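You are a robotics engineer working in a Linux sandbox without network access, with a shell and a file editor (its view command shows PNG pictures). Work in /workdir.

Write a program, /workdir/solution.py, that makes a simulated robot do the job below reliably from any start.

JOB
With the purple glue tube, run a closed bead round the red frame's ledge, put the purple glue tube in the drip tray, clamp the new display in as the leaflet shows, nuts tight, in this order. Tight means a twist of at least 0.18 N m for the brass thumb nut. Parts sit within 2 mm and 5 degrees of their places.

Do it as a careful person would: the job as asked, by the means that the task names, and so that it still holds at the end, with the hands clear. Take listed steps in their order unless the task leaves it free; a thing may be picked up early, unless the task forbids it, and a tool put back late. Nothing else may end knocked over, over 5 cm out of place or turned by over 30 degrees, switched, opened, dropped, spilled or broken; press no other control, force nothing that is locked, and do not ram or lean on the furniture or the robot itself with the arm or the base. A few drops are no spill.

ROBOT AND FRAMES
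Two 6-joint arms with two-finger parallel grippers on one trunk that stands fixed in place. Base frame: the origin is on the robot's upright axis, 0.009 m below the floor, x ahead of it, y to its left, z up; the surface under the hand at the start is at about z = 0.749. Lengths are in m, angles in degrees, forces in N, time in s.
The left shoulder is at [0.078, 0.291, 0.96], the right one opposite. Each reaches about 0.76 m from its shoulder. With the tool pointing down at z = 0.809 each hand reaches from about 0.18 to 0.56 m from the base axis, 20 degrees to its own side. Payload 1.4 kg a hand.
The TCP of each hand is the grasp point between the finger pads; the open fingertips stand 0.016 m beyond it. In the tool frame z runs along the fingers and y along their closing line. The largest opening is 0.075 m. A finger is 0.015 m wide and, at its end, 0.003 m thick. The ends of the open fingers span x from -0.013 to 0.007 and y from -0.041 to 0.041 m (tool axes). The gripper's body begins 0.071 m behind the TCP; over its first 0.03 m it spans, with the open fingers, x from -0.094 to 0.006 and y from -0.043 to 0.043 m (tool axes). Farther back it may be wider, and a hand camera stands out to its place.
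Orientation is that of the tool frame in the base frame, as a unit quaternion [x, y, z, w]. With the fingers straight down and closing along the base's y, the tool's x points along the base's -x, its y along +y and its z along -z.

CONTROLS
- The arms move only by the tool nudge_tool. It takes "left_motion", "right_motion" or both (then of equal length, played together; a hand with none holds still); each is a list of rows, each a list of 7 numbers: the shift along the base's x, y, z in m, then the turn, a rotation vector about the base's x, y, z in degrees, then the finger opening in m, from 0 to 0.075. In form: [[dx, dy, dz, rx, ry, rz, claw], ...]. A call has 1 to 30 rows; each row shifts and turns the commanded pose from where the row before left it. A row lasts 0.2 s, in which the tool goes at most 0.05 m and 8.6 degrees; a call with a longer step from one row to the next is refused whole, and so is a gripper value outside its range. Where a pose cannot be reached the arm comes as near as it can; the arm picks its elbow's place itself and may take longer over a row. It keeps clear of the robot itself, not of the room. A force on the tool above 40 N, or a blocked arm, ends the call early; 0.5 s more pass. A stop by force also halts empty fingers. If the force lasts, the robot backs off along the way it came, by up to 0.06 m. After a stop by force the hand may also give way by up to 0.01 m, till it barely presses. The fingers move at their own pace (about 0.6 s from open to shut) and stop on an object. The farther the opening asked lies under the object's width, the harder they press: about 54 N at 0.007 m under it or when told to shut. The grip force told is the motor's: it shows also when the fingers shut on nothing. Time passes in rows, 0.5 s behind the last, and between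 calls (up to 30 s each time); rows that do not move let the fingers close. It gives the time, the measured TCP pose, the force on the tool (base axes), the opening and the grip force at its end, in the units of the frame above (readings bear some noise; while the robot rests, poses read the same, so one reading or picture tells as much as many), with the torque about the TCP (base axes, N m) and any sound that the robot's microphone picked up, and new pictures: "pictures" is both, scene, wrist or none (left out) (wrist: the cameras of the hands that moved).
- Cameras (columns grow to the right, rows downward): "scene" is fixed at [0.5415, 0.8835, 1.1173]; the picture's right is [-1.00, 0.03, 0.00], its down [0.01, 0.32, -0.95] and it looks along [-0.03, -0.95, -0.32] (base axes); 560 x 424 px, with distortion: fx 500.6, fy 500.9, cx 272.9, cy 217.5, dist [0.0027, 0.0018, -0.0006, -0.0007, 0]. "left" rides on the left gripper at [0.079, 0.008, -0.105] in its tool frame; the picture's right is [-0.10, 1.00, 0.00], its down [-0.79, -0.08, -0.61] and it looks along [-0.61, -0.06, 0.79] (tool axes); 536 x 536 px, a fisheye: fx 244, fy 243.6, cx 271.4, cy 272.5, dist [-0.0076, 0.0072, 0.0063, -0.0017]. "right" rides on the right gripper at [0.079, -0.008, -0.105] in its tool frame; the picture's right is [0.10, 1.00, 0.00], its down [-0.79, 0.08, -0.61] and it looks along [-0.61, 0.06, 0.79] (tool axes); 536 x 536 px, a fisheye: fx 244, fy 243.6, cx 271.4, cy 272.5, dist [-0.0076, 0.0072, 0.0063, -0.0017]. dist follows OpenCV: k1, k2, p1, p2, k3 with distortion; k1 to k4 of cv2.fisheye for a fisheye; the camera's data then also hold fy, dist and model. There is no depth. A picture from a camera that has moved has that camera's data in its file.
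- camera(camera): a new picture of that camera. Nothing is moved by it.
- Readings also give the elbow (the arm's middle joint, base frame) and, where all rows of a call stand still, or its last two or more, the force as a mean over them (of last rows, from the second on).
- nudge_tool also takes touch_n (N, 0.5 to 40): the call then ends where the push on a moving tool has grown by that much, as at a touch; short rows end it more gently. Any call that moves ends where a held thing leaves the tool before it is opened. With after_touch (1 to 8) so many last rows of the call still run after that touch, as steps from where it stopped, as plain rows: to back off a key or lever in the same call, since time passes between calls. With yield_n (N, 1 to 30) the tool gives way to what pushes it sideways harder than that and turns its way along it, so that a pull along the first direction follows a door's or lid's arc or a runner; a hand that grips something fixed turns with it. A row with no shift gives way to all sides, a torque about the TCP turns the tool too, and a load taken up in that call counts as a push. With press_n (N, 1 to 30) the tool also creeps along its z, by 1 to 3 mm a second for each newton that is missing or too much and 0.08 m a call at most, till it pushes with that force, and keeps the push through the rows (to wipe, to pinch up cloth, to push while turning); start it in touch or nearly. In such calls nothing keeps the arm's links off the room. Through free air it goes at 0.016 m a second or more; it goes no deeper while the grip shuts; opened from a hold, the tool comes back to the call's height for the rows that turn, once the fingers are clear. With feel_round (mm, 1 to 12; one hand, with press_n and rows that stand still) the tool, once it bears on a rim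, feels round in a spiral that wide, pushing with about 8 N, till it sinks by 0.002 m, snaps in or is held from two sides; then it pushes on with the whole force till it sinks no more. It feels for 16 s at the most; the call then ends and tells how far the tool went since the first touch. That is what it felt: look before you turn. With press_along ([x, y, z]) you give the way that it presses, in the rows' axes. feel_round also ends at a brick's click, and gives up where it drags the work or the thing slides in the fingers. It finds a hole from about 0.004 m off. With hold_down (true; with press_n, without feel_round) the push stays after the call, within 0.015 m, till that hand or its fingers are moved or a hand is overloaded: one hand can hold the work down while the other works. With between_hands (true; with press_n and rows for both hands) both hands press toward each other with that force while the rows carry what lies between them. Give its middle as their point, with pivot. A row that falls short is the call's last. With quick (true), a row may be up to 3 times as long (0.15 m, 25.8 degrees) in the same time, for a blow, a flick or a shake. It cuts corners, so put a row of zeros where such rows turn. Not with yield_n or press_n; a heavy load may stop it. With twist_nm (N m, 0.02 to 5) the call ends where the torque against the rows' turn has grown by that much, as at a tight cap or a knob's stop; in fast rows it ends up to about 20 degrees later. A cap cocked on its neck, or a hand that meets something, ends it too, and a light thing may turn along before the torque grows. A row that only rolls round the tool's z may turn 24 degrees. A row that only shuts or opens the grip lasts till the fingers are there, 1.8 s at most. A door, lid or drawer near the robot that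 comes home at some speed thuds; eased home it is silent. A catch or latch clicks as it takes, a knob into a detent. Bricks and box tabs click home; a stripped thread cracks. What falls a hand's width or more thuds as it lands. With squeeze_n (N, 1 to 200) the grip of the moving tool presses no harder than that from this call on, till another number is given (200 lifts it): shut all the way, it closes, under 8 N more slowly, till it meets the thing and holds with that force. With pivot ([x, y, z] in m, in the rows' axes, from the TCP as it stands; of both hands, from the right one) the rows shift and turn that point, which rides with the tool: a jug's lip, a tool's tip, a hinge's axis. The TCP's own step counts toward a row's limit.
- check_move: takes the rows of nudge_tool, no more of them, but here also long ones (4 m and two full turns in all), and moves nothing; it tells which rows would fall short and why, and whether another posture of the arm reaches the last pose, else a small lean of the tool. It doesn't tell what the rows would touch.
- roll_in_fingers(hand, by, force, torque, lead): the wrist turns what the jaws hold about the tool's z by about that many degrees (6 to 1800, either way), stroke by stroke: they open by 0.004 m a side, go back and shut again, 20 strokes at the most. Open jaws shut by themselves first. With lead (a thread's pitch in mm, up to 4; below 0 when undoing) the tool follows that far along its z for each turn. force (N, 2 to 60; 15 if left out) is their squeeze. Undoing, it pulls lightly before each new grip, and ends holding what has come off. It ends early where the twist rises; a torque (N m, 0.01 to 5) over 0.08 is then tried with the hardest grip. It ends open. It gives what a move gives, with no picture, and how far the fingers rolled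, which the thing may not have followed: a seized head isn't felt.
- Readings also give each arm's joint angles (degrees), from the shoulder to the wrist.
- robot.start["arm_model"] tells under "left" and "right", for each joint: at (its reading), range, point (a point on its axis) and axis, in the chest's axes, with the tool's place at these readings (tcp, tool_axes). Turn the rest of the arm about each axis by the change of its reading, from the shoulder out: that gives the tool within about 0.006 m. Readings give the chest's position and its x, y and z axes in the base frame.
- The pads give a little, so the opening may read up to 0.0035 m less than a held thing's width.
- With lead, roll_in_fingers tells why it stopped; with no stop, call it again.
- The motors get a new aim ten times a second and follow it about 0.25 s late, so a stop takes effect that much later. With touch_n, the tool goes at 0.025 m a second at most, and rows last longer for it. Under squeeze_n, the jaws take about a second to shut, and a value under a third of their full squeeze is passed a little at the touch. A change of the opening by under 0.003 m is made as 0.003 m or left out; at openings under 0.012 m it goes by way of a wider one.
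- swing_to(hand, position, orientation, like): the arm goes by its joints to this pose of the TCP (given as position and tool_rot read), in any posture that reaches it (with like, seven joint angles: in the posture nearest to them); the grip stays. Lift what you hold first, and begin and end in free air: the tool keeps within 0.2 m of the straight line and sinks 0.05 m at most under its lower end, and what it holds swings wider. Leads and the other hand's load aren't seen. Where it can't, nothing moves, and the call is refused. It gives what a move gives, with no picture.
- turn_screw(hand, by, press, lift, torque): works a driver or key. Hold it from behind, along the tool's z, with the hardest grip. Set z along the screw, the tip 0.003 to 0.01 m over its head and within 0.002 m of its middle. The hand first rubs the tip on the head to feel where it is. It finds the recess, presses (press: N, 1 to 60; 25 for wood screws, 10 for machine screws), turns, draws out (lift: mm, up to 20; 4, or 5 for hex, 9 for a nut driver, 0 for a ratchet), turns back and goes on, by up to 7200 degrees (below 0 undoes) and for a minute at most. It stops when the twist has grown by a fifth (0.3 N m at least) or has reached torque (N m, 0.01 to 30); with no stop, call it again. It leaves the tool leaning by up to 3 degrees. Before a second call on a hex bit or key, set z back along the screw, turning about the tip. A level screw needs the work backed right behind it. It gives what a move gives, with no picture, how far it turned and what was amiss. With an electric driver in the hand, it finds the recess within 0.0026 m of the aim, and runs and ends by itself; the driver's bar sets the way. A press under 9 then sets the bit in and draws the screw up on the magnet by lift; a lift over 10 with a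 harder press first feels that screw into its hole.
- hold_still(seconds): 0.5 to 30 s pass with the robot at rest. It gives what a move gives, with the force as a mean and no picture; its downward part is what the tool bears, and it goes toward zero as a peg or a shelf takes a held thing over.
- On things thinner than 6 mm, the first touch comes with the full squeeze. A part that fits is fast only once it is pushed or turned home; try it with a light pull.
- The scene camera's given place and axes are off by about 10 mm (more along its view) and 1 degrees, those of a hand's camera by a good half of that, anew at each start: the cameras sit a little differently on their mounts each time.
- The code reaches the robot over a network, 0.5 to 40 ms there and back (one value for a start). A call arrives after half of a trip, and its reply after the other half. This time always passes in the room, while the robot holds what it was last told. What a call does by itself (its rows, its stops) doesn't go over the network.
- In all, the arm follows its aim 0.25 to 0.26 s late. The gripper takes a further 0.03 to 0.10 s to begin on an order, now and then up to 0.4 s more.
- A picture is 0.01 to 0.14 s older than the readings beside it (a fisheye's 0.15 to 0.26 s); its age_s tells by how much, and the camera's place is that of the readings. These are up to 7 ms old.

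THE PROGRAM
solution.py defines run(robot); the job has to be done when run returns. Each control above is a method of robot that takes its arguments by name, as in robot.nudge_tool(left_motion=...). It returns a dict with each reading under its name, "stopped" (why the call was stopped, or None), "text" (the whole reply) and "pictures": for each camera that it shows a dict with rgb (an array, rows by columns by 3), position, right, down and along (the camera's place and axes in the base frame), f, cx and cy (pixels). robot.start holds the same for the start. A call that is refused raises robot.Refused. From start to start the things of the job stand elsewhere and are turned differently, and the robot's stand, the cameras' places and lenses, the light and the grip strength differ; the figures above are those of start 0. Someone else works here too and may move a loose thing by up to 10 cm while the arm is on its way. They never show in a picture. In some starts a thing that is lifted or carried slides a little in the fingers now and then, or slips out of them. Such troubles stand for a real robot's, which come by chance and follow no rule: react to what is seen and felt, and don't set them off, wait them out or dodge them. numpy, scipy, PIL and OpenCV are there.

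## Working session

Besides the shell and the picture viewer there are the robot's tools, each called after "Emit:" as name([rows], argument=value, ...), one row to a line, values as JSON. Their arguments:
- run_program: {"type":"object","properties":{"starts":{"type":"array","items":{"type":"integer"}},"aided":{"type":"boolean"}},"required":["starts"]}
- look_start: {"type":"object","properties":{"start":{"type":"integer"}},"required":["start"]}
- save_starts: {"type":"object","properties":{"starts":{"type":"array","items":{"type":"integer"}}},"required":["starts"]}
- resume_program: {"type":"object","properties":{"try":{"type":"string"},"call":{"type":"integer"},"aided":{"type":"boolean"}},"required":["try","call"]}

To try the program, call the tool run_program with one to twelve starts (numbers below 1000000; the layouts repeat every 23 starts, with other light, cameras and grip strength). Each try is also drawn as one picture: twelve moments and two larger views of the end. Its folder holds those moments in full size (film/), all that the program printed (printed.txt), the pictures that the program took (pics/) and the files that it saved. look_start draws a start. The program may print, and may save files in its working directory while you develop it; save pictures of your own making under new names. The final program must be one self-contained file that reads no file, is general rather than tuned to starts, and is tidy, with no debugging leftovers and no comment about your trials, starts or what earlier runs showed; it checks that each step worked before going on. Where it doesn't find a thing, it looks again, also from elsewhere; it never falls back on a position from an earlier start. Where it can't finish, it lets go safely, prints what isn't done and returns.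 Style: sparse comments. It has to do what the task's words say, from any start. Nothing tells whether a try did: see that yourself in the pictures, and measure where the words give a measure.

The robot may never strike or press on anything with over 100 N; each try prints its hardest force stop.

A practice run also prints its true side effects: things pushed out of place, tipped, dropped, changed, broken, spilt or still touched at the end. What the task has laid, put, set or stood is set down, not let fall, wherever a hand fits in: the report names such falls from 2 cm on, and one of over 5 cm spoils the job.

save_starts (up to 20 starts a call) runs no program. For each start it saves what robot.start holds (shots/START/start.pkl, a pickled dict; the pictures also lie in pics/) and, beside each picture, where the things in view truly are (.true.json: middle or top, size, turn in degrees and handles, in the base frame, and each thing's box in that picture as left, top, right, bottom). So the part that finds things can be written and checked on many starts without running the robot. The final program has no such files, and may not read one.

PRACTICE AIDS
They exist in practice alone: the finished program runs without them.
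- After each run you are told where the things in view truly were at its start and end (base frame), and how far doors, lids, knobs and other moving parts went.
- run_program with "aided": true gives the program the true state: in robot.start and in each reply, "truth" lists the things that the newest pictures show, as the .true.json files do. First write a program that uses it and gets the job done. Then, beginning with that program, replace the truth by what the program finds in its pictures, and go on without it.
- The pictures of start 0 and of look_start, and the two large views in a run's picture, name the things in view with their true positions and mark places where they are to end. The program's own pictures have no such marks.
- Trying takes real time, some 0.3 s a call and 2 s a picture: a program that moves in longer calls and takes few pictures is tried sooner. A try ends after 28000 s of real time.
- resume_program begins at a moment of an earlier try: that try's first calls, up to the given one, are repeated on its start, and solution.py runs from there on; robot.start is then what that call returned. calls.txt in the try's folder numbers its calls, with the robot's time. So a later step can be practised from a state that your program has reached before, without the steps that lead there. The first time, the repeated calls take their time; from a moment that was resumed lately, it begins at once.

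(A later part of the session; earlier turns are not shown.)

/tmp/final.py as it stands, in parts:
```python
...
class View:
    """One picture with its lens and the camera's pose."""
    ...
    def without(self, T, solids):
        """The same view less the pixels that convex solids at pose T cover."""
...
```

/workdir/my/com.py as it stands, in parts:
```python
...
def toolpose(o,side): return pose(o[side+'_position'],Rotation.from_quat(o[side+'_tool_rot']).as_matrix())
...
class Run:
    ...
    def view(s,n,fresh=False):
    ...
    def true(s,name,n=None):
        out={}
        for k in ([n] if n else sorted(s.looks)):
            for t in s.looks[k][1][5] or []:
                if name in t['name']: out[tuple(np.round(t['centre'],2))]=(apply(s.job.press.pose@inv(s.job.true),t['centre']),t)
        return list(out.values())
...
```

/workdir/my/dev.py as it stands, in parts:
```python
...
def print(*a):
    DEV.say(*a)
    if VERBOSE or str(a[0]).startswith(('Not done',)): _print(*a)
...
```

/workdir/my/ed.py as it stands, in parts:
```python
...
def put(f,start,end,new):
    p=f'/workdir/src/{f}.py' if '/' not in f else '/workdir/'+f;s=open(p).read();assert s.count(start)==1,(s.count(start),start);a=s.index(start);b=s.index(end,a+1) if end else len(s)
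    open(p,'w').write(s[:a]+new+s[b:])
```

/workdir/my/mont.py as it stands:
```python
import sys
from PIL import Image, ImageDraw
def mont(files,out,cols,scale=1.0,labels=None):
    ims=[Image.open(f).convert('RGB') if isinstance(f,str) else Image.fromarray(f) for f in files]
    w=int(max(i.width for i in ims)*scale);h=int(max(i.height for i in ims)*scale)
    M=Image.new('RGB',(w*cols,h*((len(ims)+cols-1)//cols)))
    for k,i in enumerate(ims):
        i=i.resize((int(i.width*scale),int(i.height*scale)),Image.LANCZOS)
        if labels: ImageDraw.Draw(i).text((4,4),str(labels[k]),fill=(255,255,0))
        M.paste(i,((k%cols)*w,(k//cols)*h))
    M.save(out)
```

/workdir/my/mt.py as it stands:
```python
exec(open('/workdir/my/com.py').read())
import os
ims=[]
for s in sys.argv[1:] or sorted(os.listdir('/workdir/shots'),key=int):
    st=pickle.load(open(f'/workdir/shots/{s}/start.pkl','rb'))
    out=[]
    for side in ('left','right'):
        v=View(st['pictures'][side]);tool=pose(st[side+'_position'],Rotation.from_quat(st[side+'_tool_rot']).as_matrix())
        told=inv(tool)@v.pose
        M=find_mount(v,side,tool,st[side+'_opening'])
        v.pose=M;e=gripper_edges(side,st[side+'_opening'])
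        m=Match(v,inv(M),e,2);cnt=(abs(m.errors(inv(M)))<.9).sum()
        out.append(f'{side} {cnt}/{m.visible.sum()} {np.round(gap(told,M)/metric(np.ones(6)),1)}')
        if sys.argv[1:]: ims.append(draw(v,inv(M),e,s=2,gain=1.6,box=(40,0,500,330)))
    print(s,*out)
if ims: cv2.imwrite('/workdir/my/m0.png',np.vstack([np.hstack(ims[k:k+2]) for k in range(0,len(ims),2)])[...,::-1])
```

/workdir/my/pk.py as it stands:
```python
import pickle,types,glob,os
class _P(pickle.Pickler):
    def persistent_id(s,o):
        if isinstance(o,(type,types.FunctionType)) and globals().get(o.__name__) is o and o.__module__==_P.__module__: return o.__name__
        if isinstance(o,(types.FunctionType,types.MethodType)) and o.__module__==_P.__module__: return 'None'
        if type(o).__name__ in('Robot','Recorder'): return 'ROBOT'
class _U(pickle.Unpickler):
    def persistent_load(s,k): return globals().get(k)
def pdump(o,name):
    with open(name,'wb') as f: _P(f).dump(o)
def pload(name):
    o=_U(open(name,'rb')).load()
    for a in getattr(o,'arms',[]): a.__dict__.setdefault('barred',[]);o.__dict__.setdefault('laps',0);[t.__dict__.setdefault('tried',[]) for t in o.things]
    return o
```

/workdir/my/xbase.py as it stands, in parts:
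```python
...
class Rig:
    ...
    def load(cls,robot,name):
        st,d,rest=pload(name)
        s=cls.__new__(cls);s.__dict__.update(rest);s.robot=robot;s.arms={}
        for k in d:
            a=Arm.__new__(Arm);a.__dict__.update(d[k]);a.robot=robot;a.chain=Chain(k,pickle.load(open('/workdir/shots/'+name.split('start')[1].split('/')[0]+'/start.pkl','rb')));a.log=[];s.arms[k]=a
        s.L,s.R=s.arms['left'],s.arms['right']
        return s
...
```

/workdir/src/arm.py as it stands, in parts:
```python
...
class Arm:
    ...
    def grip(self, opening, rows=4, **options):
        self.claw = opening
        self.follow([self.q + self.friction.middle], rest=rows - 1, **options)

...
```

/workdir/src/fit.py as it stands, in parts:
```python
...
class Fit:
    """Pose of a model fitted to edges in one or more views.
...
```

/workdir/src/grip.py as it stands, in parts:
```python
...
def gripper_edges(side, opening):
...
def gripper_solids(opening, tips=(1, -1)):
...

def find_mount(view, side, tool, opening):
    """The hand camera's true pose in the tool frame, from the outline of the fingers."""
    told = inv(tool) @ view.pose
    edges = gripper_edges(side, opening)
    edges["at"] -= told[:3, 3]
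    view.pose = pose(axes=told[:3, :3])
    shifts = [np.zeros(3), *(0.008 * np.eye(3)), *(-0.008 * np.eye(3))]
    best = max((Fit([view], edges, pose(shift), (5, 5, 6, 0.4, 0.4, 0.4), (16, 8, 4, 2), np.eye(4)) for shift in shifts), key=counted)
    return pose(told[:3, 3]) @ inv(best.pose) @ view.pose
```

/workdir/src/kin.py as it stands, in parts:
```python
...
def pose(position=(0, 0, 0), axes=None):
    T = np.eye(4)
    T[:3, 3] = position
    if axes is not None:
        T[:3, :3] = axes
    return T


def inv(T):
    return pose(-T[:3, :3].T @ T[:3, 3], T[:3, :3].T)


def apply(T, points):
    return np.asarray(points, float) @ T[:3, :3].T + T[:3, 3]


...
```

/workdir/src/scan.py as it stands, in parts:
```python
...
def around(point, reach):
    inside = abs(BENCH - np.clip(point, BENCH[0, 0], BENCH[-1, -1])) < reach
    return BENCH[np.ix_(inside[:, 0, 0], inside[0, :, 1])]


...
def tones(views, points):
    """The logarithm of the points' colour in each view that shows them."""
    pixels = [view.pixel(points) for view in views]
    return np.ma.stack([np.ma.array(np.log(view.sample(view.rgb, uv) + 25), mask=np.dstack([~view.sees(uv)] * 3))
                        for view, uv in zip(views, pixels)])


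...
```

View /workdir/my/m0.png

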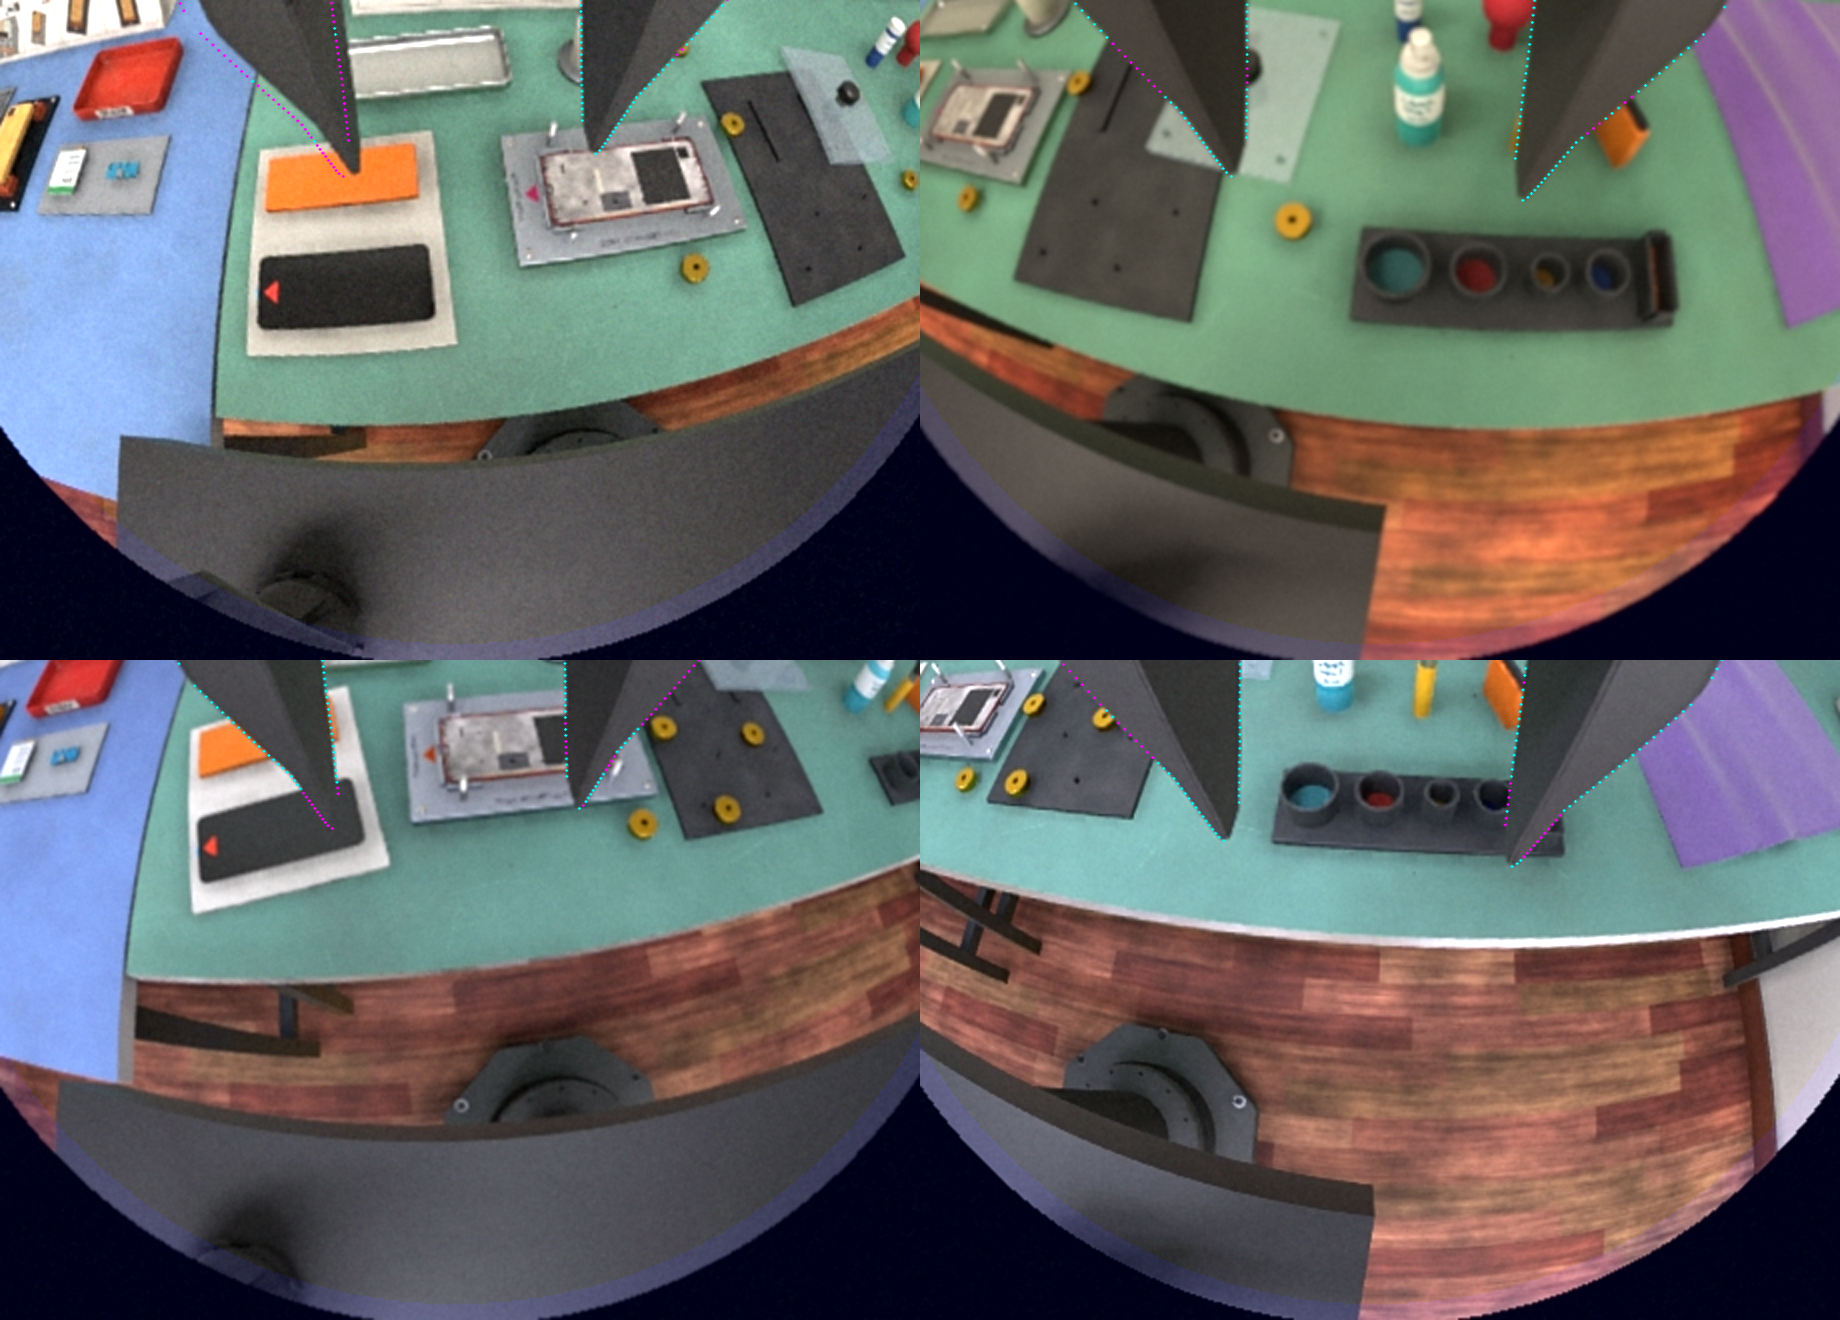

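Emit:
save_starts(starts=[1000,1001,1002,1003,1004,1005,1006,1007,1008,1009,1010,1011,1012,1013,1014,1015,1016,1017,1018,1019])

```text
shots/1000: start.pkl, pics/000_scene.true.json, pics/000_right.true.json, pics/000_left.true.json
shots/1001: start.pkl, pics/000_scene.true.json, pics/000_right.true.json, pics/000_left.true.json
shots/1002: start.pkl, pics/000_scene.true.json, pics/000_right.true.json, pics/000_left.true.json
shots/1003: start.pkl, pics/000_scene.true.json, pics/000_right.true.json, pics/000_left.true.json
shots/1004: start.pkl, pics/000_scene.true.json, pics/000_right.true.json, pics/000_left.true.json
shots/1005: start.pkl, pics/000_scene.true.json, pics/000_right.true.json, pics/000_left.true.json
shots/1006: start.pkl, pics/000_scene.true.json, pics/000_right.true.json, pics/000_left.true.json
shots/1007: start.pkl, pics/000_scene.true.json, pics/000_right.true.json, pics/000_left.true.json
shots/1008: start.pkl, pics/000_scene.true.json, pics/000_right.true.json, pics/000_left.true.json
shots/1009: start.pkl, pics/000_scene.true.json, pics/000_right.true.json, pics/000_left.true.json
shots/1010: start.pkl, pics/000_scene.true.json, pics/000_right.true.json, pics/000_left.true.json
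shots/1011: start.pkl, pics/000_scene.true.json, pics/000_right.true.json, pics/000_left.true.json
shots/1012: start.pkl, pics/000_scene.true.json, pics/000_right.true.json, pics/000_left.true.json
shots/1013: start.pkl, pics/000_scene.true.json, pics/000_right.true.json, pics/000_left.true.json
shots/1014: start.pkl, pics/000_scene.true.json, pics/000_right.true.json, pics/000_left.true.json
shots/1015: start.pkl, pics/000_scene.true.json, pics/000_right.true.json, pics/000_left.true.json
shots/1016: start.pkl, pics/000_scene.true.json, pics/000_right.true.json, pics/000_left.true.json
shots/1017: start.pkl, pics/000_scene.true.json, pics/000_right.true.json, pics/000_left.true.json
shots/1018: start.pkl, pics/000_scene.true.json, pics/000_right.true.json, pics/000_left.true.json
shots/1019: start.pkl, pics/000_scene.true.json, pics/000_right.true.json, pics/000_left.true.json
```

Emit:
save_starts(starts=[1020,1021,1022,1023,1024,1025,1026,1027,1028,1029,1030,1031,1032,1033,1034,1035,1036,1037,1038,1039])

```text
shots/1020: start.pkl, pics/000_scene.true.json, pics/000_right.true.json, pics/000_left.true.json
shots/1021: start.pkl, pics/000_scene.true.json, pics/000_right.true.json, pics/000_left.true.json
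shots/1022: start.pkl, pics/000_scene.true.json, pics/000_right.true.json, pics/000_left.true.json
shots/1023: start.pkl, pics/000_scene.true.json, pics/000_right.true.json, pics/000_left.true.json
shots/1024: start.pkl, pics/000_scene.true.json, pics/000_right.true.json, pics/000_left.true.json
shots/1025: start.pkl, pics/000_scene.true.json, pics/000_right.true.json, pics/000_left.true.json
shots/1026: start.pkl, pics/000_scene.true.json, pics/000_right.true.json, pics/000_left.true.json
shots/1027: start.pkl, pics/000_scene.true.json, pics/000_right.true.json, pics/000_left.true.json
shots/1028: start.pkl, pics/000_scene.true.json, pics/000_right.true.json, pics/000_left.true.json
shots/1029: start.pkl, pics/000_scene.true.json, pics/000_right.true.json, pics/000_left.true.json
shots/1030: start.pkl, pics/000_scene.true.json, pics/000_right.true.json, pics/000_left.true.json
shots/1031: start.pkl, pics/000_scene.true.json, pics/000_right.true.json, pics/000_left.true.json
shots/1032: start.pkl, pics/000_scene.true.json, pics/000_right.true.json, pics/000_left.true.json
shots/1033: start.pkl, pics/000_scene.true.json, pics/000_right.true.json, pics/000_left.true.json
shots/1034: start.pkl, pics/000_scene.true.json, pics/000_right.true.json, pics/000_left.true.json
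shots/1035: start.pkl, pics/000_scene.true.json, pics/000_right.true.json, pics/000_left.true.json
shots/1036: start.pkl, pics/000_scene.true.json, pics/000_right.true.json, pics/000_left.true.json
shots/1037: start.pkl, pics/000_scene.true.json, pics/000_right.true.json, pics/000_left.true.json
shots/1038: start.pkl, pics/000_scene.true.json, pics/000_right.true.json, pics/000_left.true.json
shots/1039: start.pkl, pics/000_scene.true.json, pics/000_right.true.json, pics/000_left.true.json
```

Emit:
save_starts(starts=[1040,1041,1042,1043,1044,1045,1046,1047,1048,1049,1050,1051,1052,1053,1054,1055,1056,1057,1058,1059])

```text
shots/1040: start.pkl, pics/000_scene.true.json, pics/000_right.true.json, pics/000_left.true.json
shots/1041: start.pkl, pics/000_scene.true.json, pics/000_right.true.json, pics/000_left.true.json
shots/1042: start.pkl, pics/000_scene.true.json, pics/000_right.true.json, pics/000_left.true.json
shots/1043: start.pkl, pics/000_scene.true.json, pics/000_right.true.json, pics/000_left.true.json
shots/1044: start.pkl, pics/000_scene.true.json, pics/000_right.true.json, pics/000_left.true.json
shots/1045: start.pkl, pics/000_scene.true.json, pics/000_right.true.json, pics/000_left.true.json
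shots/1046: start.pkl, pics/000_scene.true.json, pics/000_right.true.json, pics/000_left.true.json
shots/1047: start.pkl, pics/000_scene.true.json, pics/000_right.true.json, pics/000_left.true.json
shots/1048: start.pkl, pics/000_scene.true.json, pics/000_right.true.json, pics/000_left.true.json
shots/1049: start.pkl, pics/000_scene.true.json, pics/000_right.true.json, pics/000_left.true.json
shots/1050: start.pkl, pics/000_scene.true.json, pics/000_right.true.json, pics/000_left.true.json
shots/1051: start.pkl, pics/000_scene.true.json, pics/000_right.true.json, pics/000_left.true.json
shots/1052: start.pkl, pics/000_scene.true.json, pics/000_right.true.json, pics/000_left.true.json
shots/1053: start.pkl, pics/000_scene.true.json, pics/000_right.true.json, pics/000_left.true.json
shots/1054: start.pkl, pics/000_scene.true.json, pics/000_right.true.json, pics/000_left.true.json
shots/1055: start.pkl, pics/000_scene.true.json, pics/000_right.true.json, pics/000_left.true.json
shots/1056: start.pkl, pics/000_scene.true.json, pics/000_right.true.json, pics/000_left.true.json
shots/1057: start.pkl, pics/000_scene.true.json, pics/000_right.true.json, pics/000_left.true.json
shots/1058: start.pkl, pics/000_scene.true.json, pics/000_right.true.json, pics/000_left.true.json
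shots/1059: start.pkl, pics/000_scene.true.json, pics/000_right.true.json, pics/000_left.true.json
```

Emit:
save_starts(starts=[1060,1061,1062,1063,1064,1065,1066,1067,1068,1069,1070,1071,1072,1073,1074,1075,1076,1077,1078,1079])

```text
shots/1060: start.pkl, pics/000_scene.true.json, pics/000_right.true.json, pics/000_left.true.json
shots/1061: start.pkl, pics/000_scene.true.json, pics/000_right.true.json, pics/000_left.true.json
shots/1062: start.pkl, pics/000_scene.true.json, pics/000_right.true.json, pics/000_left.true.json
shots/1063: start.pkl, pics/000_scene.true.json, pics/000_right.true.json, pics/000_left.true.json
shots/1064: start.pkl, pics/000_scene.true.json, pics/000_right.true.json, pics/000_left.true.json
shots/1065: start.pkl, pics/000_scene.true.json, pics/000_right.true.json, pics/000_left.true.json
shots/1066: start.pkl, pics/000_scene.true.json, pics/000_right.true.json, pics/000_left.true.json
shots/1067: start.pkl, pics/000_scene.true.json, pics/000_right.true.json, pics/000_left.true.json
shots/1068: start.pkl, pics/000_scene.true.json, pics/000_right.true.json, pics/000_left.true.json
shots/1069: start.pkl, pics/000_scene.true.json, pics/000_right.true.json, pics/000_left.true.json
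shots/1070: start.pkl, pics/000_scene.true.json, pics/000_right.true.json, pics/000_left.true.json
shots/1071: start.pkl, pics/000_scene.true.json, pics/000_right.true.json, pics/000_left.true.json
shots/1072: start.pkl, pics/000_scene.true.json, pics/000_right.true.json, pics/000_left.true.json
shots/1073: start.pkl, pics/000_scene.true.json, pics/000_right.true.json, pics/000_left.true.json
shots/1074: start.pkl, pics/000_scene.true.json, pics/000_right.true.json, pics/000_left.true.json
shots/1075: start.pkl, pics/000_scene.true.json, pics/000_right.true.json, pics/000_left.true.json
shots/1076: start.pkl, pics/000_scene.true.json, pics/000_right.true.json, pics/000_left.true.json
shots/1077: start.pkl, pics/000_scene.true.json, pics/000_right.true.json, pics/000_left.true.json
shots/1078: start.pkl, pics/000_scene.true.json, pics/000_right.true.json, pics/000_left.true.json
shots/1079: start.pkl, pics/000_scene.true.json, pics/000_right.true.json, pics/000_left.true.json
```

Emit:
save_starts(starts=[1080,1081,1082,1083,1084,1085,1086,1087,1088,1089,1090,1091,1092,1093,1094,1095,1096,1097,1098,1099])

```text
shots/1080: start.pkl, pics/000_scene.true.json, pics/000_right.true.json, pics/000_left.true.json
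shots/1081: start.pkl, pics/000_scene.true.json, pics/000_right.true.json, pics/000_left.true.json
shots/1082: start.pkl, pics/000_scene.true.json, pics/000_right.true.json, pics/000_left.true.json
shots/1083: start.pkl, pics/000_scene.true.json, pics/000_right.true.json, pics/000_left.true.json
shots/1084: start.pkl, pics/000_scene.true.json, pics/000_right.true.json, pics/000_left.true.json
shots/1085: start.pkl, pics/000_scene.true.json, pics/000_right.true.json, pics/000_left.true.json
shots/1086: start.pkl, pics/000_scene.true.json, pics/000_right.true.json, pics/000_left.true.json
shots/1087: start.pkl, pics/000_scene.true.json, pics/000_right.true.json, pics/000_left.true.json
shots/1088: start.pkl, pics/000_scene.true.json, pics/000_right.true.json, pics/000_left.true.json
shots/1089: start.pkl, pics/000_scene.true.json, pics/000_right.true.json, pics/000_left.true.json
shots/1090: start.pkl, pics/000_scene.true.json, pics/000_right.true.json, pics/000_left.true.json
shots/1091: start.pkl, pics/000_scene.true.json, pics/000_right.true.json, pics/000_left.true.json
shots/1092: start.pkl, pics/000_scene.true.json, pics/000_right.true.json, pics/000_left.true.json
shots/1093: start.pkl, pics/000_scene.true.json, pics/000_right.true.json, pics/000_left.true.json
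shots/1094: start.pkl, pics/000_scene.true.json, pics/000_right.true.json, pics/000_left.true.json
shots/1095: start.pkl, pics/000_scene.true.json, pics/000_right.true.json, pics/000_left.true.json
shots/1096: start.pkl, pics/000_scene.true.json, pics/000_right.true.json, pics/000_left.true.json
shots/1097: start.pkl, pics/000_scene.true.json, pics/000_right.true.json, pics/000_left.true.json
shots/1098: start.pkl, pics/000_scene.true.json, pics/000_right.true.json, pics/000_left.true.json
shots/1099: start.pkl, pics/000_scene.true.json, pics/000_right.true.json, pics/000_left.true.json
```

```bash
cd /workdir && cat src/things.py
```

```text
# ---------------------------------------------------- the things of the job

NEARBY = 0.005 * np.array([0 * X, X, -X, Y, -Y])


def level(T):
    return pose(T[:3, 3], rot(Z * math.atan2(T[1, 0], T[0, 0])))


def merit(fit):
    return fit.support * fit.count ** 0.25


def blocks(*rows):
    """Rounded upright boxes from rows of (x, y, half x, half y, corner radius, bottom, top) in mm."""
    return np.array([[x, y, (low + high) / 2, a - r, b - r, (high - low) / 2, r] for x, y, a, b, r, low, high in rows]) * MM


def pinch(azimuth, tilt, clear, bite=0.007):
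    """Tool pose whose fingertips end clear above a thing's underside and by bite past its middle."""
    height = clear + 0.007 * math.cos(tilt) + 0.006 * abs(math.sin(tilt))
    return pose(Z * height, facing(azimuth, tilt)) @ pose(Z * (bite - 0.016))


class Thing:
    """A thing of the job: how it looks, what room it takes and how it is held."""

    period, rest, size, sure = 180, 0.0, 0.05, 0.6
    spread, play, wobble = (6, 6, 8, 6, 6, 4), (2, 2, 2, 2, 2, 2), 0.0
    spots, tint, tinge = np.zeros((0, 3)), LIGHT, 0.15
    squeeze, gape, narrowest, weight, nearby, rigid = 12, OPEN, 0.0, 0.0, 1.0, True

    def __init__(self, T=None):
        self.pose, self.lost = T, T is None
        self.home = self.hold = self.hand = None
        self.seen, self.tried = [], []

    @property
    def centre(self):
        return apply(self.pose, self.blocks[0, :3])

    @property
    def in_hand(self):
        return self.hand is not None and self.hand.load is self

    def distance(self, points, radii=0):
        p = abs(apply(inv(self.pose), points)[:, None] - self.blocks[:, :3]) - self.blocks[:, 3:6]
        side = norm(np.maximum(p[..., :2], 0), axis=2) + np.minimum(p[..., :2].max(2), 0) - self.blocks[:, 6]
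        outside = np.hypot(np.maximum(side, 0), np.maximum(p[..., 2], 0))
        return ((outside + np.minimum(np.maximum(side, p[..., 2]), 0)).min(1) - radii).min()

    def near(self, T, within):
        return (abs(gap(np.eye(4), inv(T) @ self.pose)) < metric(within)).all()

    def coloured(self, views, T):
        shares = [np.zeros(0)]
        for view in views if len(self.spots) else []:
            uv = view.pixel(apply(T, self.spots))
            colour = view.sample(view.rgb, uv)[view.sees(uv)]
            shares.append(colour @ self.tint / (colour.mean(1) + 10))
        shares = np.concatenate(shares)
        self.shares = shares  #DEV
        return (shares < self.tinge).sum() <= 0.25 * len(shares)

    def upright(self, T):
        return level(T) if T[2, 2] > math.cos(rad(self.wobble)) else T

    def showing(self, T):
        return self.edges

    def match(self, views, guess, spread=None, reaches=(8, 4, 2), prior=None):
        fit = Fit(views, self.showing(guess), guess, self.spread if spread is None else spread, reaches, prior)
        close = min(norm(gap(view.pose, fit.pose)[:3]) for view in views) < 0.5
        fit.good = close and fit.support > self.sure and fit.count > 15 and self.coloured(views, fit.pose)
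        return fit

    def refound(self, views, spread):
        shifts = *NEARBY, 0.005 * Z, -0.005 * Z
        return max((self.match(views, moved(self.pose, shift), spread, prior=self.pose) for shift in shifts), key=counted)

    def polish(self, views, fit):
        """Hop out of a fit that has caught on other edges near by."""
        for _ in range(3):
            ray = unit(fit.pose[:3, 3] - views[-1].pose[:3, 3])
            hops = [0.003 * depth * ray + 0.25 * fit.pose[:3, :3] @ shift for depth in (0, 1, -1) for shift in NEARBY]
            best = max((self.match(views, moved(fit.pose, hop), self.play, (2.5, 2, 2), fit.pose) for hop in hops), key=counted)
            if best.count < 1.03 * fit.count + 2:
                break
            fit = best
        return fit

    def track(self, views):
        """The thing's pose in the hand, from views placed in the tool's frame."""
        fit = other = self.match(views, self.hold, self.play, (6, 3, 2))
        swings = [pose(axes=rot(Y * angle)) for angle in rad([-30, -20, -12, -5, 5, 12, 20, 30])]
        slides = [pose(shift * far) for shift in NEARBY[1:, [0, 2, 1]] for far in (1, 2.5)]
        for enough, slips in ((0.8, swings + slides), (0.52, [slide @ swing for slide in slides for swing in swings])):
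            if other.support < enough:
                other = max(other, *(self.match(views, T @ self.hold, self.play, (10, 5, 3, 2)) for T in slips), key=merit)
        if other.count > 1.2 * fit.count and other.support > 1.25 * fit.support:
            fit = other
        if not self.rigid:
            return fit
        fit, earlier, self.seen = self.polish(views, fit), self.seen[-6:], views
        if earlier:
            joint = self.polish(earlier + views, self.match(earlier + views, self.hold, self.play, (3, 2)))
            steady = self.match(views, joint.pose, np.full(6, 0.001), (2,))
            if steady.count > 0.87 * fit.count:
                fit, self.seen = steady, earlier + views
        return fit

    def seeds(self, views, ground, count):
        return scan(views, self.edges, ground, rad(np.arange(0, self.period, 5)), count)

    def candidates(self, views, ground, count=10):
        fits = [self.match(nearest(views, T @ pose(self.blocks[0, :3]), self.size), T) for T in self.seeds(views, ground, count)]
        return sorted((fit for fit in fits if fit.good), key=merit, reverse=True)

    def grasps(self):
        return [((tilt / 40) ** 2, pinch(rad(azimuth), rad(tilt), self.clear)) for azimuth in self.azimuths for tilt in self.tilts]

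    def stances(self):
        return [pose(axes=rot(Z * turn)) for turn in rad(np.arange(0, self.period, 30))]

    def approach(self, grasp, distance):
        return moved(self.pose @ grasp, Z * distance)

    def fills(self, opening):
        return -0.0045 < opening - self.width < 0.0012

    def held(self, tool):
        hold = inv(tool) @ self.pose
        middle = apply(hold, Z * inv(hold)[2, 3])
        return moved(hold, -Y * middle[1])


class Press(Thing):
    name, period, rest, sure = "press", 360, -TABLE_Z, 0.8
    spread = (20, 20, 30, 6, 6, 5)
    edges = PRESS_EDGES
    blocks = blocks((0, 0, 66, 112, 0, -12, 0), (0, 0, 36, 78, 8, 0, 6), *((x, y, 3, 3, 3, 0, 35) for x, y, _ in STUDS / MM))


class Tray(Thing):
    name, sure = "drip tray", 0.5
    spread = (6, 6, 2, 0.4, 0.4, 4)
    edges = TRAY_EDGES
    blocks = blocks((0, 0, 110, 42, 0, 0, 4), *((107 * s, 0, 3, 42, 0, 0, 18) for s in (1, -1)),
                    *((0, 40 * s, 110, 3, 0, 0, 18) for s in (1, -1)))


class Stand(Thing):
    name, period, size, sure = "glue stand", 1, 0.03, 0.33
    spread = (6, 6, 2, 0.1, 0.1, 1)
    edges = staticmethod(stand_edges)
    blocks = blocks((0, 0, 20, 20, 20, 0, 62), (0, 0, 35, 35, 35, 0, 5))


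class Tube(Thing):
    name, size, sure, lift = "glue tube", 0.02, 0.4, 0.09
    width, squeeze, gape, weight, rigid = 0.018, 8, 0.055, 0.4, False
    nearby = np.array([0.1, 1, 0.2, 1, 0.2, 0.5])
    spread, play = (5, 5, 5, 4, 4, 20), (4, 4, 3, 3, 3, 1)
    solids = TUBE_SOLIDS
    blocks = blocks((0, 0, 21, 12, 10, 22, 153), (0, 0, 3, 3, 3, 0, 22))

    @staticmethod
    def standing(T):
        return T[2, 2] > 0.7

    @property
    def sheathed(self):
        return self.standing(self.pose)

    @staticmethod
    def edges(eye, above=0.0):
        edges = np.concatenate([tube_outline(eye), tube_edges(eye)])
        return edges[edges["at"][:, 2] > above]

    def showing(self, T):
        return functools.partial(self.edges, above=(0.1 * T[2, 2] - 0.044) * (self.standing(T) and not self.in_hand))

    def seeds(self, views, ground, count):
        """Upright or leaning in the stand, or lying once it has been in a hand."""
        leans = [0 * X, *(rot(Z * heading) @ X * lean for heading in rad(np.arange(0, 360, 30)) for lean in rad([14, 26]))]
        seeds = [T @ pose(Z * 0.062 + 0.01 * np.cross(lean, Z), rot(lean)) @ pose(Z * (0.03 * norm(lean) - 0.05), rot(Z * yaw))
                 for T in scan(views, stand_edges, ground, np.zeros(1), 2)
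                 for lean in (leans if self.hand else leans[:1]) for yaw in rad([0, 45, 90, 135])]
        if not self.hand:
            return seeds
        flat = self.lying(0, 90, 0, 0.083)
        ground, count = ground + Z * 0.016, count // 2
        outlined = scan(views, shifted(self.edges(Y), flat), ground, rad(np.arange(0, 360, 5)), count)
        ways = [self.lying(*way) for way in itertools.product((0, 180), (96, 84), (0, 30, -30), (0.075, 0.083, 0.091))]
        return seeds + [T @ way for T in (*outlined, *purple_patches(views, ground)) for way in ways]

    def candidates(self, views, ground, count=10):
        def close(T):
            return nearest(views, T @ pose(Z * 0.088), self.size)

        def fitted(T):
            return self.match(close(T), T)

        def purple(T):
            return purpleness(close(T), apply(T, TUBE_LABEL)).mean() > 0.012

        fits = sorted((fit for fit in map(fitted, self.seeds(views, ground, count)) if purple(fit.pose)), key=merit)
        fits = [fit for up in (True, False) for fit in [fit for fit in fits if self.standing(fit.pose) == up][-4:]]
        for turns in ((0, 30, 60, 90, -60, -30), (0, 12, -12)):
            fits = [max(fit, *(fitted(fit.pose @ pose(Z * slide, rot(Z * turn))) for turn in rad(turns) for slide in (0, 0.006, -0.006)),
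                        key=merit) for fit in fits]
        return [fit for fit in fits if fit.good and purple(fit.pose) and (self.standing(fit.pose) or fit.support > 0.52)]

    @staticmethod
    def lying(heading, pitch, roll, middle):
        return pose(-Z * 0.004, rot(Z * rad(heading)) @ rot(X * rad(pitch)) @ rot(Z * rad(roll))) @ pose(-Z * middle)

    def stances(self):
        return [moved(self.lying(heading, 80, roll, 0.076), Z * 0.028) for heading in range(0, 360, 30) for roll in range(0, 360, 45)]

    def grasps(self):
        turns, backs = (range(-30, 31, 15), [0]) if self.sheathed else (range(-90, 90, 15), [0.011])
        return [(((tilt - 55) / 20) ** 2 + abs(turn) / 20, pose(Z * 0.095, facing(rad(side + turn), rad(tilt))) @ pose(-Z * back))
                for side in (0, 180) for turn in turns for tilt in (45, 55, 65, 75, 90) for back in backs]

    def approach(self, grasp, distance):
        T = self.pose @ grasp
        return moved(T, -1.6 * distance * unit(T[:3, 2] * [1, 1, 0.3]) if self.sheathed else Z * distance)

    def fills(self, opening):
        return 0.011 < opening < 0.045

    def held(self, tool):
        hold = super().held(tool)
        return hold @ pose(axes=rot(Z * self.sheathed * wrap(math.atan2(-hold[1, 0], hold[1, 1]), np.pi)))


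class Display(Thing):
    name, period, rest = "display", 360, 0.012
    edges, solids = DISPLAY_EDGES, [DISPLAY_SOLID]
    blocks = blocks((0, 0, 34, 76.5, 8, 0, 3))
    spots, tint = circle(0.002, 0.003, (0, 0.062), 4), RED
    width, squeeze, weight, clear, lift = 0.068, 30, 0.6, -0.001, 0.03
    # Shutting all the way with a finger on its edge would flip it over.
    narrowest = 0.06
    azimuths, tilts, turns = (-90, 90), range(-15, 46, 5), (0,)


class Pad(Thing):
    name, rest, sure = "rubber pad", 0.012, 0.48
    solids = [PAD_SOLID]
    blocks = blocks((0, 0, 28, 72, 0, 0, 8))
    spots, tint = rounded(0.02, 0.064, 0.008), ORANGE
    width, squeeze, weight, clear, lift = 0.056, 22, 0.7, 0.002, 0.03
    azimuths, tilts, turns = (-90, 90), range(-15, 46, 5), (0, 180)

    def edges(self, eye):
        """The rubber is narrower while it is squeezed."""
        return pad_edges(eye, 27.1 if self.in_hand else 27.83)


class CoveredPad(Pad):
    """The rubber looks pale through the plate."""

    tinge, sure = 0.03, 0.35


class Plate(Thing):
    name, rest, size, sure = "press plate", 0.012, 0.06, 0.55
    edges, solids, holes = staticmethod(plate_edges), [SHEET, KNOB], STUDS * [1, 1, 0]
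    blocks = blocks((0, 0, 62, 84, 0, 0, 8), (0, 0, 15, 15, 15, 8, 35), (0, 0, 62, 84, 0, -16, 0))
    width, squeeze, gape, weight, clear, lift = 0.03, 40, 0.06, 2.5, 0.014, 0.035
    azimuths, tilts, turns = range(0, 360, 10), range(0, 56, 5), (0, 180)
    SEAT = 0.0155

    def stances(self):
        return [moved(T, Z * 0.009) for T in super().stances()]


class Nut(Thing):
    name, period, size, sure = "thumb nut", 1, 0.01, 0.42
    spread, play, wobble = (6, 6, 6, 10, 10, 0.01), (2, 2, 2, 0.5, 0.5, 0.01), 13
    solids, holes = [NUT_SOLID], np.zeros((1, 3))
    blocks = blocks((0, 0, 13, 13, 13, 0, 14))
    spots, tint = circle(0.007, 0.011, count=8), BRASS
    width, squeeze, gape, weight, clear, lift = 0.026, 30, 0.042, 0.5, 0.003, 0.03
    turns = range(0, 360, 15)
    stud, thread, drags = None, 0.0047, ()

    def edges(self, eye):
        """In the hand's shade, contrast tells more than colour."""
        brassy = nut_edges(eye)
        plain = brassy.copy()
        plain["kind"] = EITHER
        return np.concatenate([brassy, plain]) if self.in_hand else brassy

    @staticmethod
    def on_rim(heading):
        return pose(Z * 0.0125, rot(Z * rad(heading)) @ rot(Y * rad(90))) @ pose(-Z * 0.009)

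    def seeds(self, views, ground, count):
        ways = [np.eye(4)]
        if self.home is not None:
            ways += [*map(self.on_rim, range(0, 360, 30)), pose(Z * 0.014, rot(Y * np.pi))]
        return [T @ way for T in super().seeds(views, ground, count) for way in ways]

    def stances(self):
        return [np.eye(4), *map(self.on_rim, range(45, 360, 90) if self.pose[2, 2] < -0.5 else ())]

    def grasps(self):
        usual = itertools.product(self.turns, (0, 10, 20, 30, 40, 46, 50, 55, 60, 75, 90, 110, 130, 143, -130), [0.007])
        far = itertools.product(range(0, 360, 4), (46, 49, 52, 54), [0.003])
        return [(min(abs(tilt) / 40, 1.5) ** 2 + 500 * (0.007 - bite), pinch(rad(azimuth), rad(tilt), self.clear, bite))
                for azimuth, tilt, bite in (*usual, *far)]
```

```bash
cd /workdir && cat my/ed.py; python my/mt.py > my/mt_old.txt
python - <<'E'
import sys; sys.path.insert(0,'/workdir/my')
p='/workdir/src/grip.py';s=open(p).read()
old=s[s.index("    shifts = [np.zeros(3), *(0.008"):]
new='''
    def best(guesses, reaches):
        return max((Fit([view], edges, guess, (5, 5, 6, 0.4, 0.4, 0.4), reaches, np.eye(4)) for guess in guesses), key=counted).pose

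    grid = np.array(list(itertools.product((0, 1, -1), repeat=3)))
    rough = best((pose(shift) for shift in 0.007 * grid), (16, 8, 4, 2))
    return pose(told[:3, 3]) @ inv(best((pose(shift) @ rough for shift in 0.002 * grid), (6, 3, 2))) @ view.pose
'''
open(p,'w').write(s.replace(old,new))
E
time python my/mt.py > my/mt_new.txt
python - <<'E'
import re,numpy as np
def rd(f):
    o={}
    for l in open(f):
        for m in re.finditer(r'(left|right) (\d+)/(\d+) \[([^\]]*)\]',l): o[l.split()[0],m[1]]=(int(m[2])/int(m[3]),np.array(m[4].split(),float))
    return o
a,b=rd('/workdir/my/mt_old.txt'),rd('/workdir/my/mt_new.txt')
print(len(a),'old low',np.sort([v[0] for v in a.values()])[:8].round(2),'new low',np.sort([v[0] for v in b.values()])[:8].round(2))
print('std',np.std([v[1] for v in b.values()],0).round(2),'max',np.abs([v[1] for v in b.values()]).max(0))
for k in a:
    if abs(a[k][1]-b[k][1])[:3].max()>.35 or b[k][0]<.74: print(k,round(a[k][0],2),round(b[k][0],2),a[k][1],b[k][1])
E
```

```text
def sub(f,*pairs):
    p=f'/workdir/src/{f}.py' if '/' not in f else '/workdir/'+f;s=open(p).read()
    for a,b in zip(pairs[::2],pairs[1::2]):
        assert s.count(a)==1,(f,s.count(a),a)
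        s=s.replace(a,b)
    open(p,'w').write(s)
def put(f,start,end,new):
    p=f'/workdir/src/{f}.py' if '/' not in f else '/workdir/'+f;s=open(p).read();assert s.count(start)==1,(s.count(start),start);a=s.index(start);b=s.index(end,a+1) if end else len(s)
    open(p,'w').write(s[:a]+new+s[b:])
268 old low [0.35 0.35 0.4  0.41 0.44 0.7  0.73 0.74] new low [0.4  0.7  0.73 0.74 0.75 0.75 0.76 0.76]
std [4.9  3.46 5.86 0.33 0.31 0.26] max [14.1  9.8 15.2  1.1  1.   0.9]
('190', 'left') 0.41 0.99 [ 3.1  5.1 -7.4 -0.3  0.4 -0. ] [  7.9   5.8 -13.4  -0.8  -0.   -0.4]
('1004', 'right') 0.73 0.73 [-4.5  5.6  6.  -0.1  0.2 -0.1] [-4.5  5.6  6.  -0.1  0.2 -0.1]
('1010', 'right') 0.4 0.76 [-12.4   0.2   8.    0.5   0.4  -0.4] [-14.    1.   14.8  -0.5   0.    0.1]
('1030', 'left') 0.44 0.78 [-1.4  2.4  7.6  0.9 -0.2 -0.1] [  9.4   6.1 -12.   -0.5  -0.3  -0.2]
('1050', 'right') 0.74 0.74 [ 3.9 -0.9  1.2 -0.4 -0.2  0.1] [ 3.9 -0.9  1.2 -0.4 -0.2  0.1]
('1055', 'right') 0.35 0.4 [11.5 -2.7 -7.5 -1.2  0.4 -0. ] [ 14.1  -4.5 -12.3   0.3  -0.7  -0.3]
('1056', 'left') 0.35 0.87 [-6.8 -5.3 -0.2  0.  -0.4 -0. ] [-13.5  -1.8  10.9   0.3  -0.4  -0.1]
('1073', 'right') 0.7 0.7 [-2.1  5.4  3.3  0.1 -0.2  0.1] [-2.1  5.4  3.3  0.1 -0.2  0.1]
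real	2m0.179s
user	1m59.567s
sys	0m0.710s
```

```bash
cd /workdir && python - <<'E'
import json
d=json.load(open('shots/1000/pics/000_left.true.json'));print(str(d)[:700])
E
cat > my/col.py <<'E'
exec(open('/workdir/my/com.py').read())
import os,json
R=[];P=[]
for s in sorted(os.listdir('/workdir/shots'),key=int):
    st=pickle.load(open(f'/workdir/shots/{s}/start.pkl','rb'))
    tr=[t for c in ('left','right','scene') for t in (lambda d:d if isinstance(d,list) else d['things'])(json.load(open(f'/workdir/shots/{s}/pics/000_{c}.true.json')))]
    f=[t for t in tr if t['name']=='red frame'][0];c=np.array(f.get('centre',f.get('middle')))
    row=[int(s)]
    for side in ('left','right'):
        v=View(st['pictures'][side]);v=v.without(toolpose(st,side),gripper_solids(.075))
        t=tones([v],around(c,.22)+Z*(c[2]-.016))[0];t=t[(t[...,1]-t[...,0]>.12).filled(False)&(t[...,1]-t[...,2]>-.12).filled(False)]
        m=np.median(t.data,0);row+=[m[1]-m[0],m[1]-m[2]]
    v=View(st['pictures']['left']);t=np.log(v.rgb+25)[v.usable>0];t=t[(t[:,2]-t[:,1]>.12)&(t[:,1]-t[:,0]>.05)]
    m=np.median(t,0) if len(t)>3000 else np.full(3,np.nan);row+=[m[1]-m[0],m[1]-m[2]]
    R.append(row)
R=np.array(R);print(np.nanpercentile(R[:,1:],[0,2,10,50,90,98,100],axis=0))
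print(R[np.argsort(R[:,2]+R[:,4])[:10]]);print(R[np.argsort(R[:,1]+R[:,3])[:6]])
E
python my/col.py
```

```text
{'time_s': 0.0, 'things': [{'name': 'purple glue tube', 'centre': [0.564, 0.116, 0.833], 'size': [0.046, 0.028, 0.153], 'yaw': 2.0, 'tilt': 180, 'foot_top_z': [0.756, 0.909]}, {'name': 'red frame', 'centre': [0.435, 0.145, 0.759], 'size': [0.071, 0.156, 0.008], 'yaw': -177.0, 'tilt': 180, 'foot_top_z': [0.755, 0.763], 'box': [175, 224, 265, 270]}, {'name': 'drip', 'top': [0.638, 0.289, 0.747], 'size': [0.214, 0.079], 'yaw': -87.0}, {'name': 'new display', 'centre': [0.374, 0.383, 0.757], 'size': [0.068, 0.153, 0.003], 'yaw': -173.0, 'tilt': 180, 'foot_top_z': [0.755, 0.758], 'box': [305, 171, 399, 231]}, {'name': 'rubber press pad', 'centre': [0.478, 0.396, 0.76], 'size': [0.144, 0.056, 0.00
[[ 0.15  0.03  0.13  0.01  0.09 -0.35]
 [ 0.17  0.07  0.17  0.09  0.12 -0.33]
 [ 0.2   0.12  0.21  0.13  0.15 -0.26]
 [ 0.28  0.2   0.27  0.2   0.23 -0.19]
 [ 0.35  0.33  0.38  0.32  0.34 -0.13]
 [ 0.4   0.4   0.42  0.38  0.41 -0.13]
 [ 0.43  0.43  0.43  0.43  0.46 -0.13]]
[[ 194.      0.26    0.03    0.27    0.01    0.16   -0.31]
 [1056.      0.17    0.07    0.21    0.08    0.09   -0.22]
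 [1046.      0.28    0.13    0.29    0.09    0.16   -0.23]
 [  25.      0.34    0.06    0.3     0.16    0.25   -0.35]
 [1035.      0.29    0.14    0.24    0.08    0.2    -0.21]
 [1093.      0.18    0.1     0.18    0.12    0.15   -0.2 ]
 [1050.      0.33    0.08    0.35    0.17    0.22   -0.35]
 [1002.      0.26    0.11    0.19    0.13    0.19   -0.21]
 [1016.      0.19    0.12    0.33    0.13    0.13   -0.19]
 [1098.      0.28    0.16    0.38    0.1     0.2    -0.21]]
[[1019.      0.18    0.26    0.13    0.22     nan     nan]
 [1093.      0.18    0.1     0.18    0.12    0.15   -0.2 ]
 [1056.      0.17    0.07    0.21    0.08    0.09   -0.22]
 [1030.      0.19    0.22    0.2     0.17     nan     nan]
 [1037.      0.2     0.15    0.2     0.11    0.18   -0.13]
 [  12.      0.15    0.3     0.26    0.28     nan     nan]]
```

```bash
cd /workdir && python - <<'E'
import sys; sys.path.insert(0,'/workdir/my')
from ed import *
put('grip','def find_mount',None,'''def find_mount(view, side, tool, opening):
    """The hand camera's true pose in the tool frame, from the outline of the fingers."""
    told = inv(tool) @ view.pose
    edges = gripper_edges(side, opening)
    edges["at"] -= told[:3, 3]
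    view.pose, best = pose(axes=told[:3, :3]), np.eye(4)
    for step, depths, reaches in ((0.005, range(-6, 7), (14, 8, 4, 2)), (0.002, (0, 1, -1), (6, 3, 2))):
        shifts = apply(view.pose, list(itertools.product((0, 1, -1), (0, 1, -1), depths))) * step
        best = max((Fit([view], edges, pose(shift) @ best, (7, 5, 8, 0.4, 0.4, 0.4), reaches, np.eye(4)) for shift in shifts), key=counted).pose
    return pose(told[:3, 3]) @ inv(best) @ view.pose
''')
E
cat > my/mtc.py <<'E'
import re,numpy as np
def rd(f):
    o={}
    for l in open(f):
        for m in re.finditer(r'(left|right) (\d+)/(\d+) \[([^\]]*)\]',l): o[l.split()[0],m[1]]=(int(m[2])/int(m[3]),np.array(m[4].split(),float))
    return o
a,b=rd('/workdir/my/mt_old.txt'),rd('/workdir/my/mt_new.txt')
print(len(a),len(b),'new low',np.sort([v[0] for v in b.values()])[:8].round(2))
print('std',np.std([v[1] for v in b.values()],0).round(2),'max',np.abs([v[1] for v in b.values()]).max(0))
for k in b:
    if abs(a[k][1]-b[k][1])[:3].max()>.45 or b[k][0]<.74: print(k,round(a[k][0],2),round(b[k][0],2),a[k][1],b[k][1])
E
time python my/mt.py > my/mt_new.txt; python my/mtc.py
```

```text
268 268 new low [0.7  0.73 0.74 0.75 0.75 0.76 0.76 0.76]
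std [4.92 3.46 5.94 0.33 0.31 0.26] max [15.   9.8 20.5  1.1  1.   0.9]
('190', 'left') 0.41 0.99 [ 3.1  5.1 -7.4 -0.3  0.4 -0. ] [  7.9   5.8 -13.4  -0.8  -0.   -0.4]
('1004', 'right') 0.73 0.73 [-4.5  5.6  6.  -0.1  0.2 -0.1] [-4.5  5.6  6.  -0.1  0.2 -0.1]
('1010', 'right') 0.4 0.77 [-12.4   0.2   8.    0.5   0.4  -0.4] [-14.    1.   14.8  -0.5   0.    0.1]
('1030', 'left') 0.44 0.78 [-1.4  2.4  7.6  0.9 -0.2 -0.1] [  9.4   6.1 -12.   -0.5  -0.3  -0.2]
('1050', 'right') 0.74 0.74 [ 3.9 -0.9  1.2 -0.4 -0.2  0.1] [ 3.9 -0.9  1.2 -0.4 -0.2  0.1]
('1055', 'right') 0.35 0.83 [11.5 -2.7 -7.5 -1.2  0.4 -0. ] [ 15.   -5.  -20.5  -0.2   0.2  -0.5]
('1056', 'left') 0.35 0.87 [-6.8 -5.3 -0.2  0.  -0.4 -0. ] [-13.5  -1.8  10.9   0.3  -0.4  -0.1]
('1073', 'right') 0.7 0.7 [-2.1  5.4  3.3  0.1 -0.2  0.1] [-2.1  5.4  3.3  0.1 -0.2  0.1]
real	6m25.725s
user	6m24.025s
sys	0m0.700s
```

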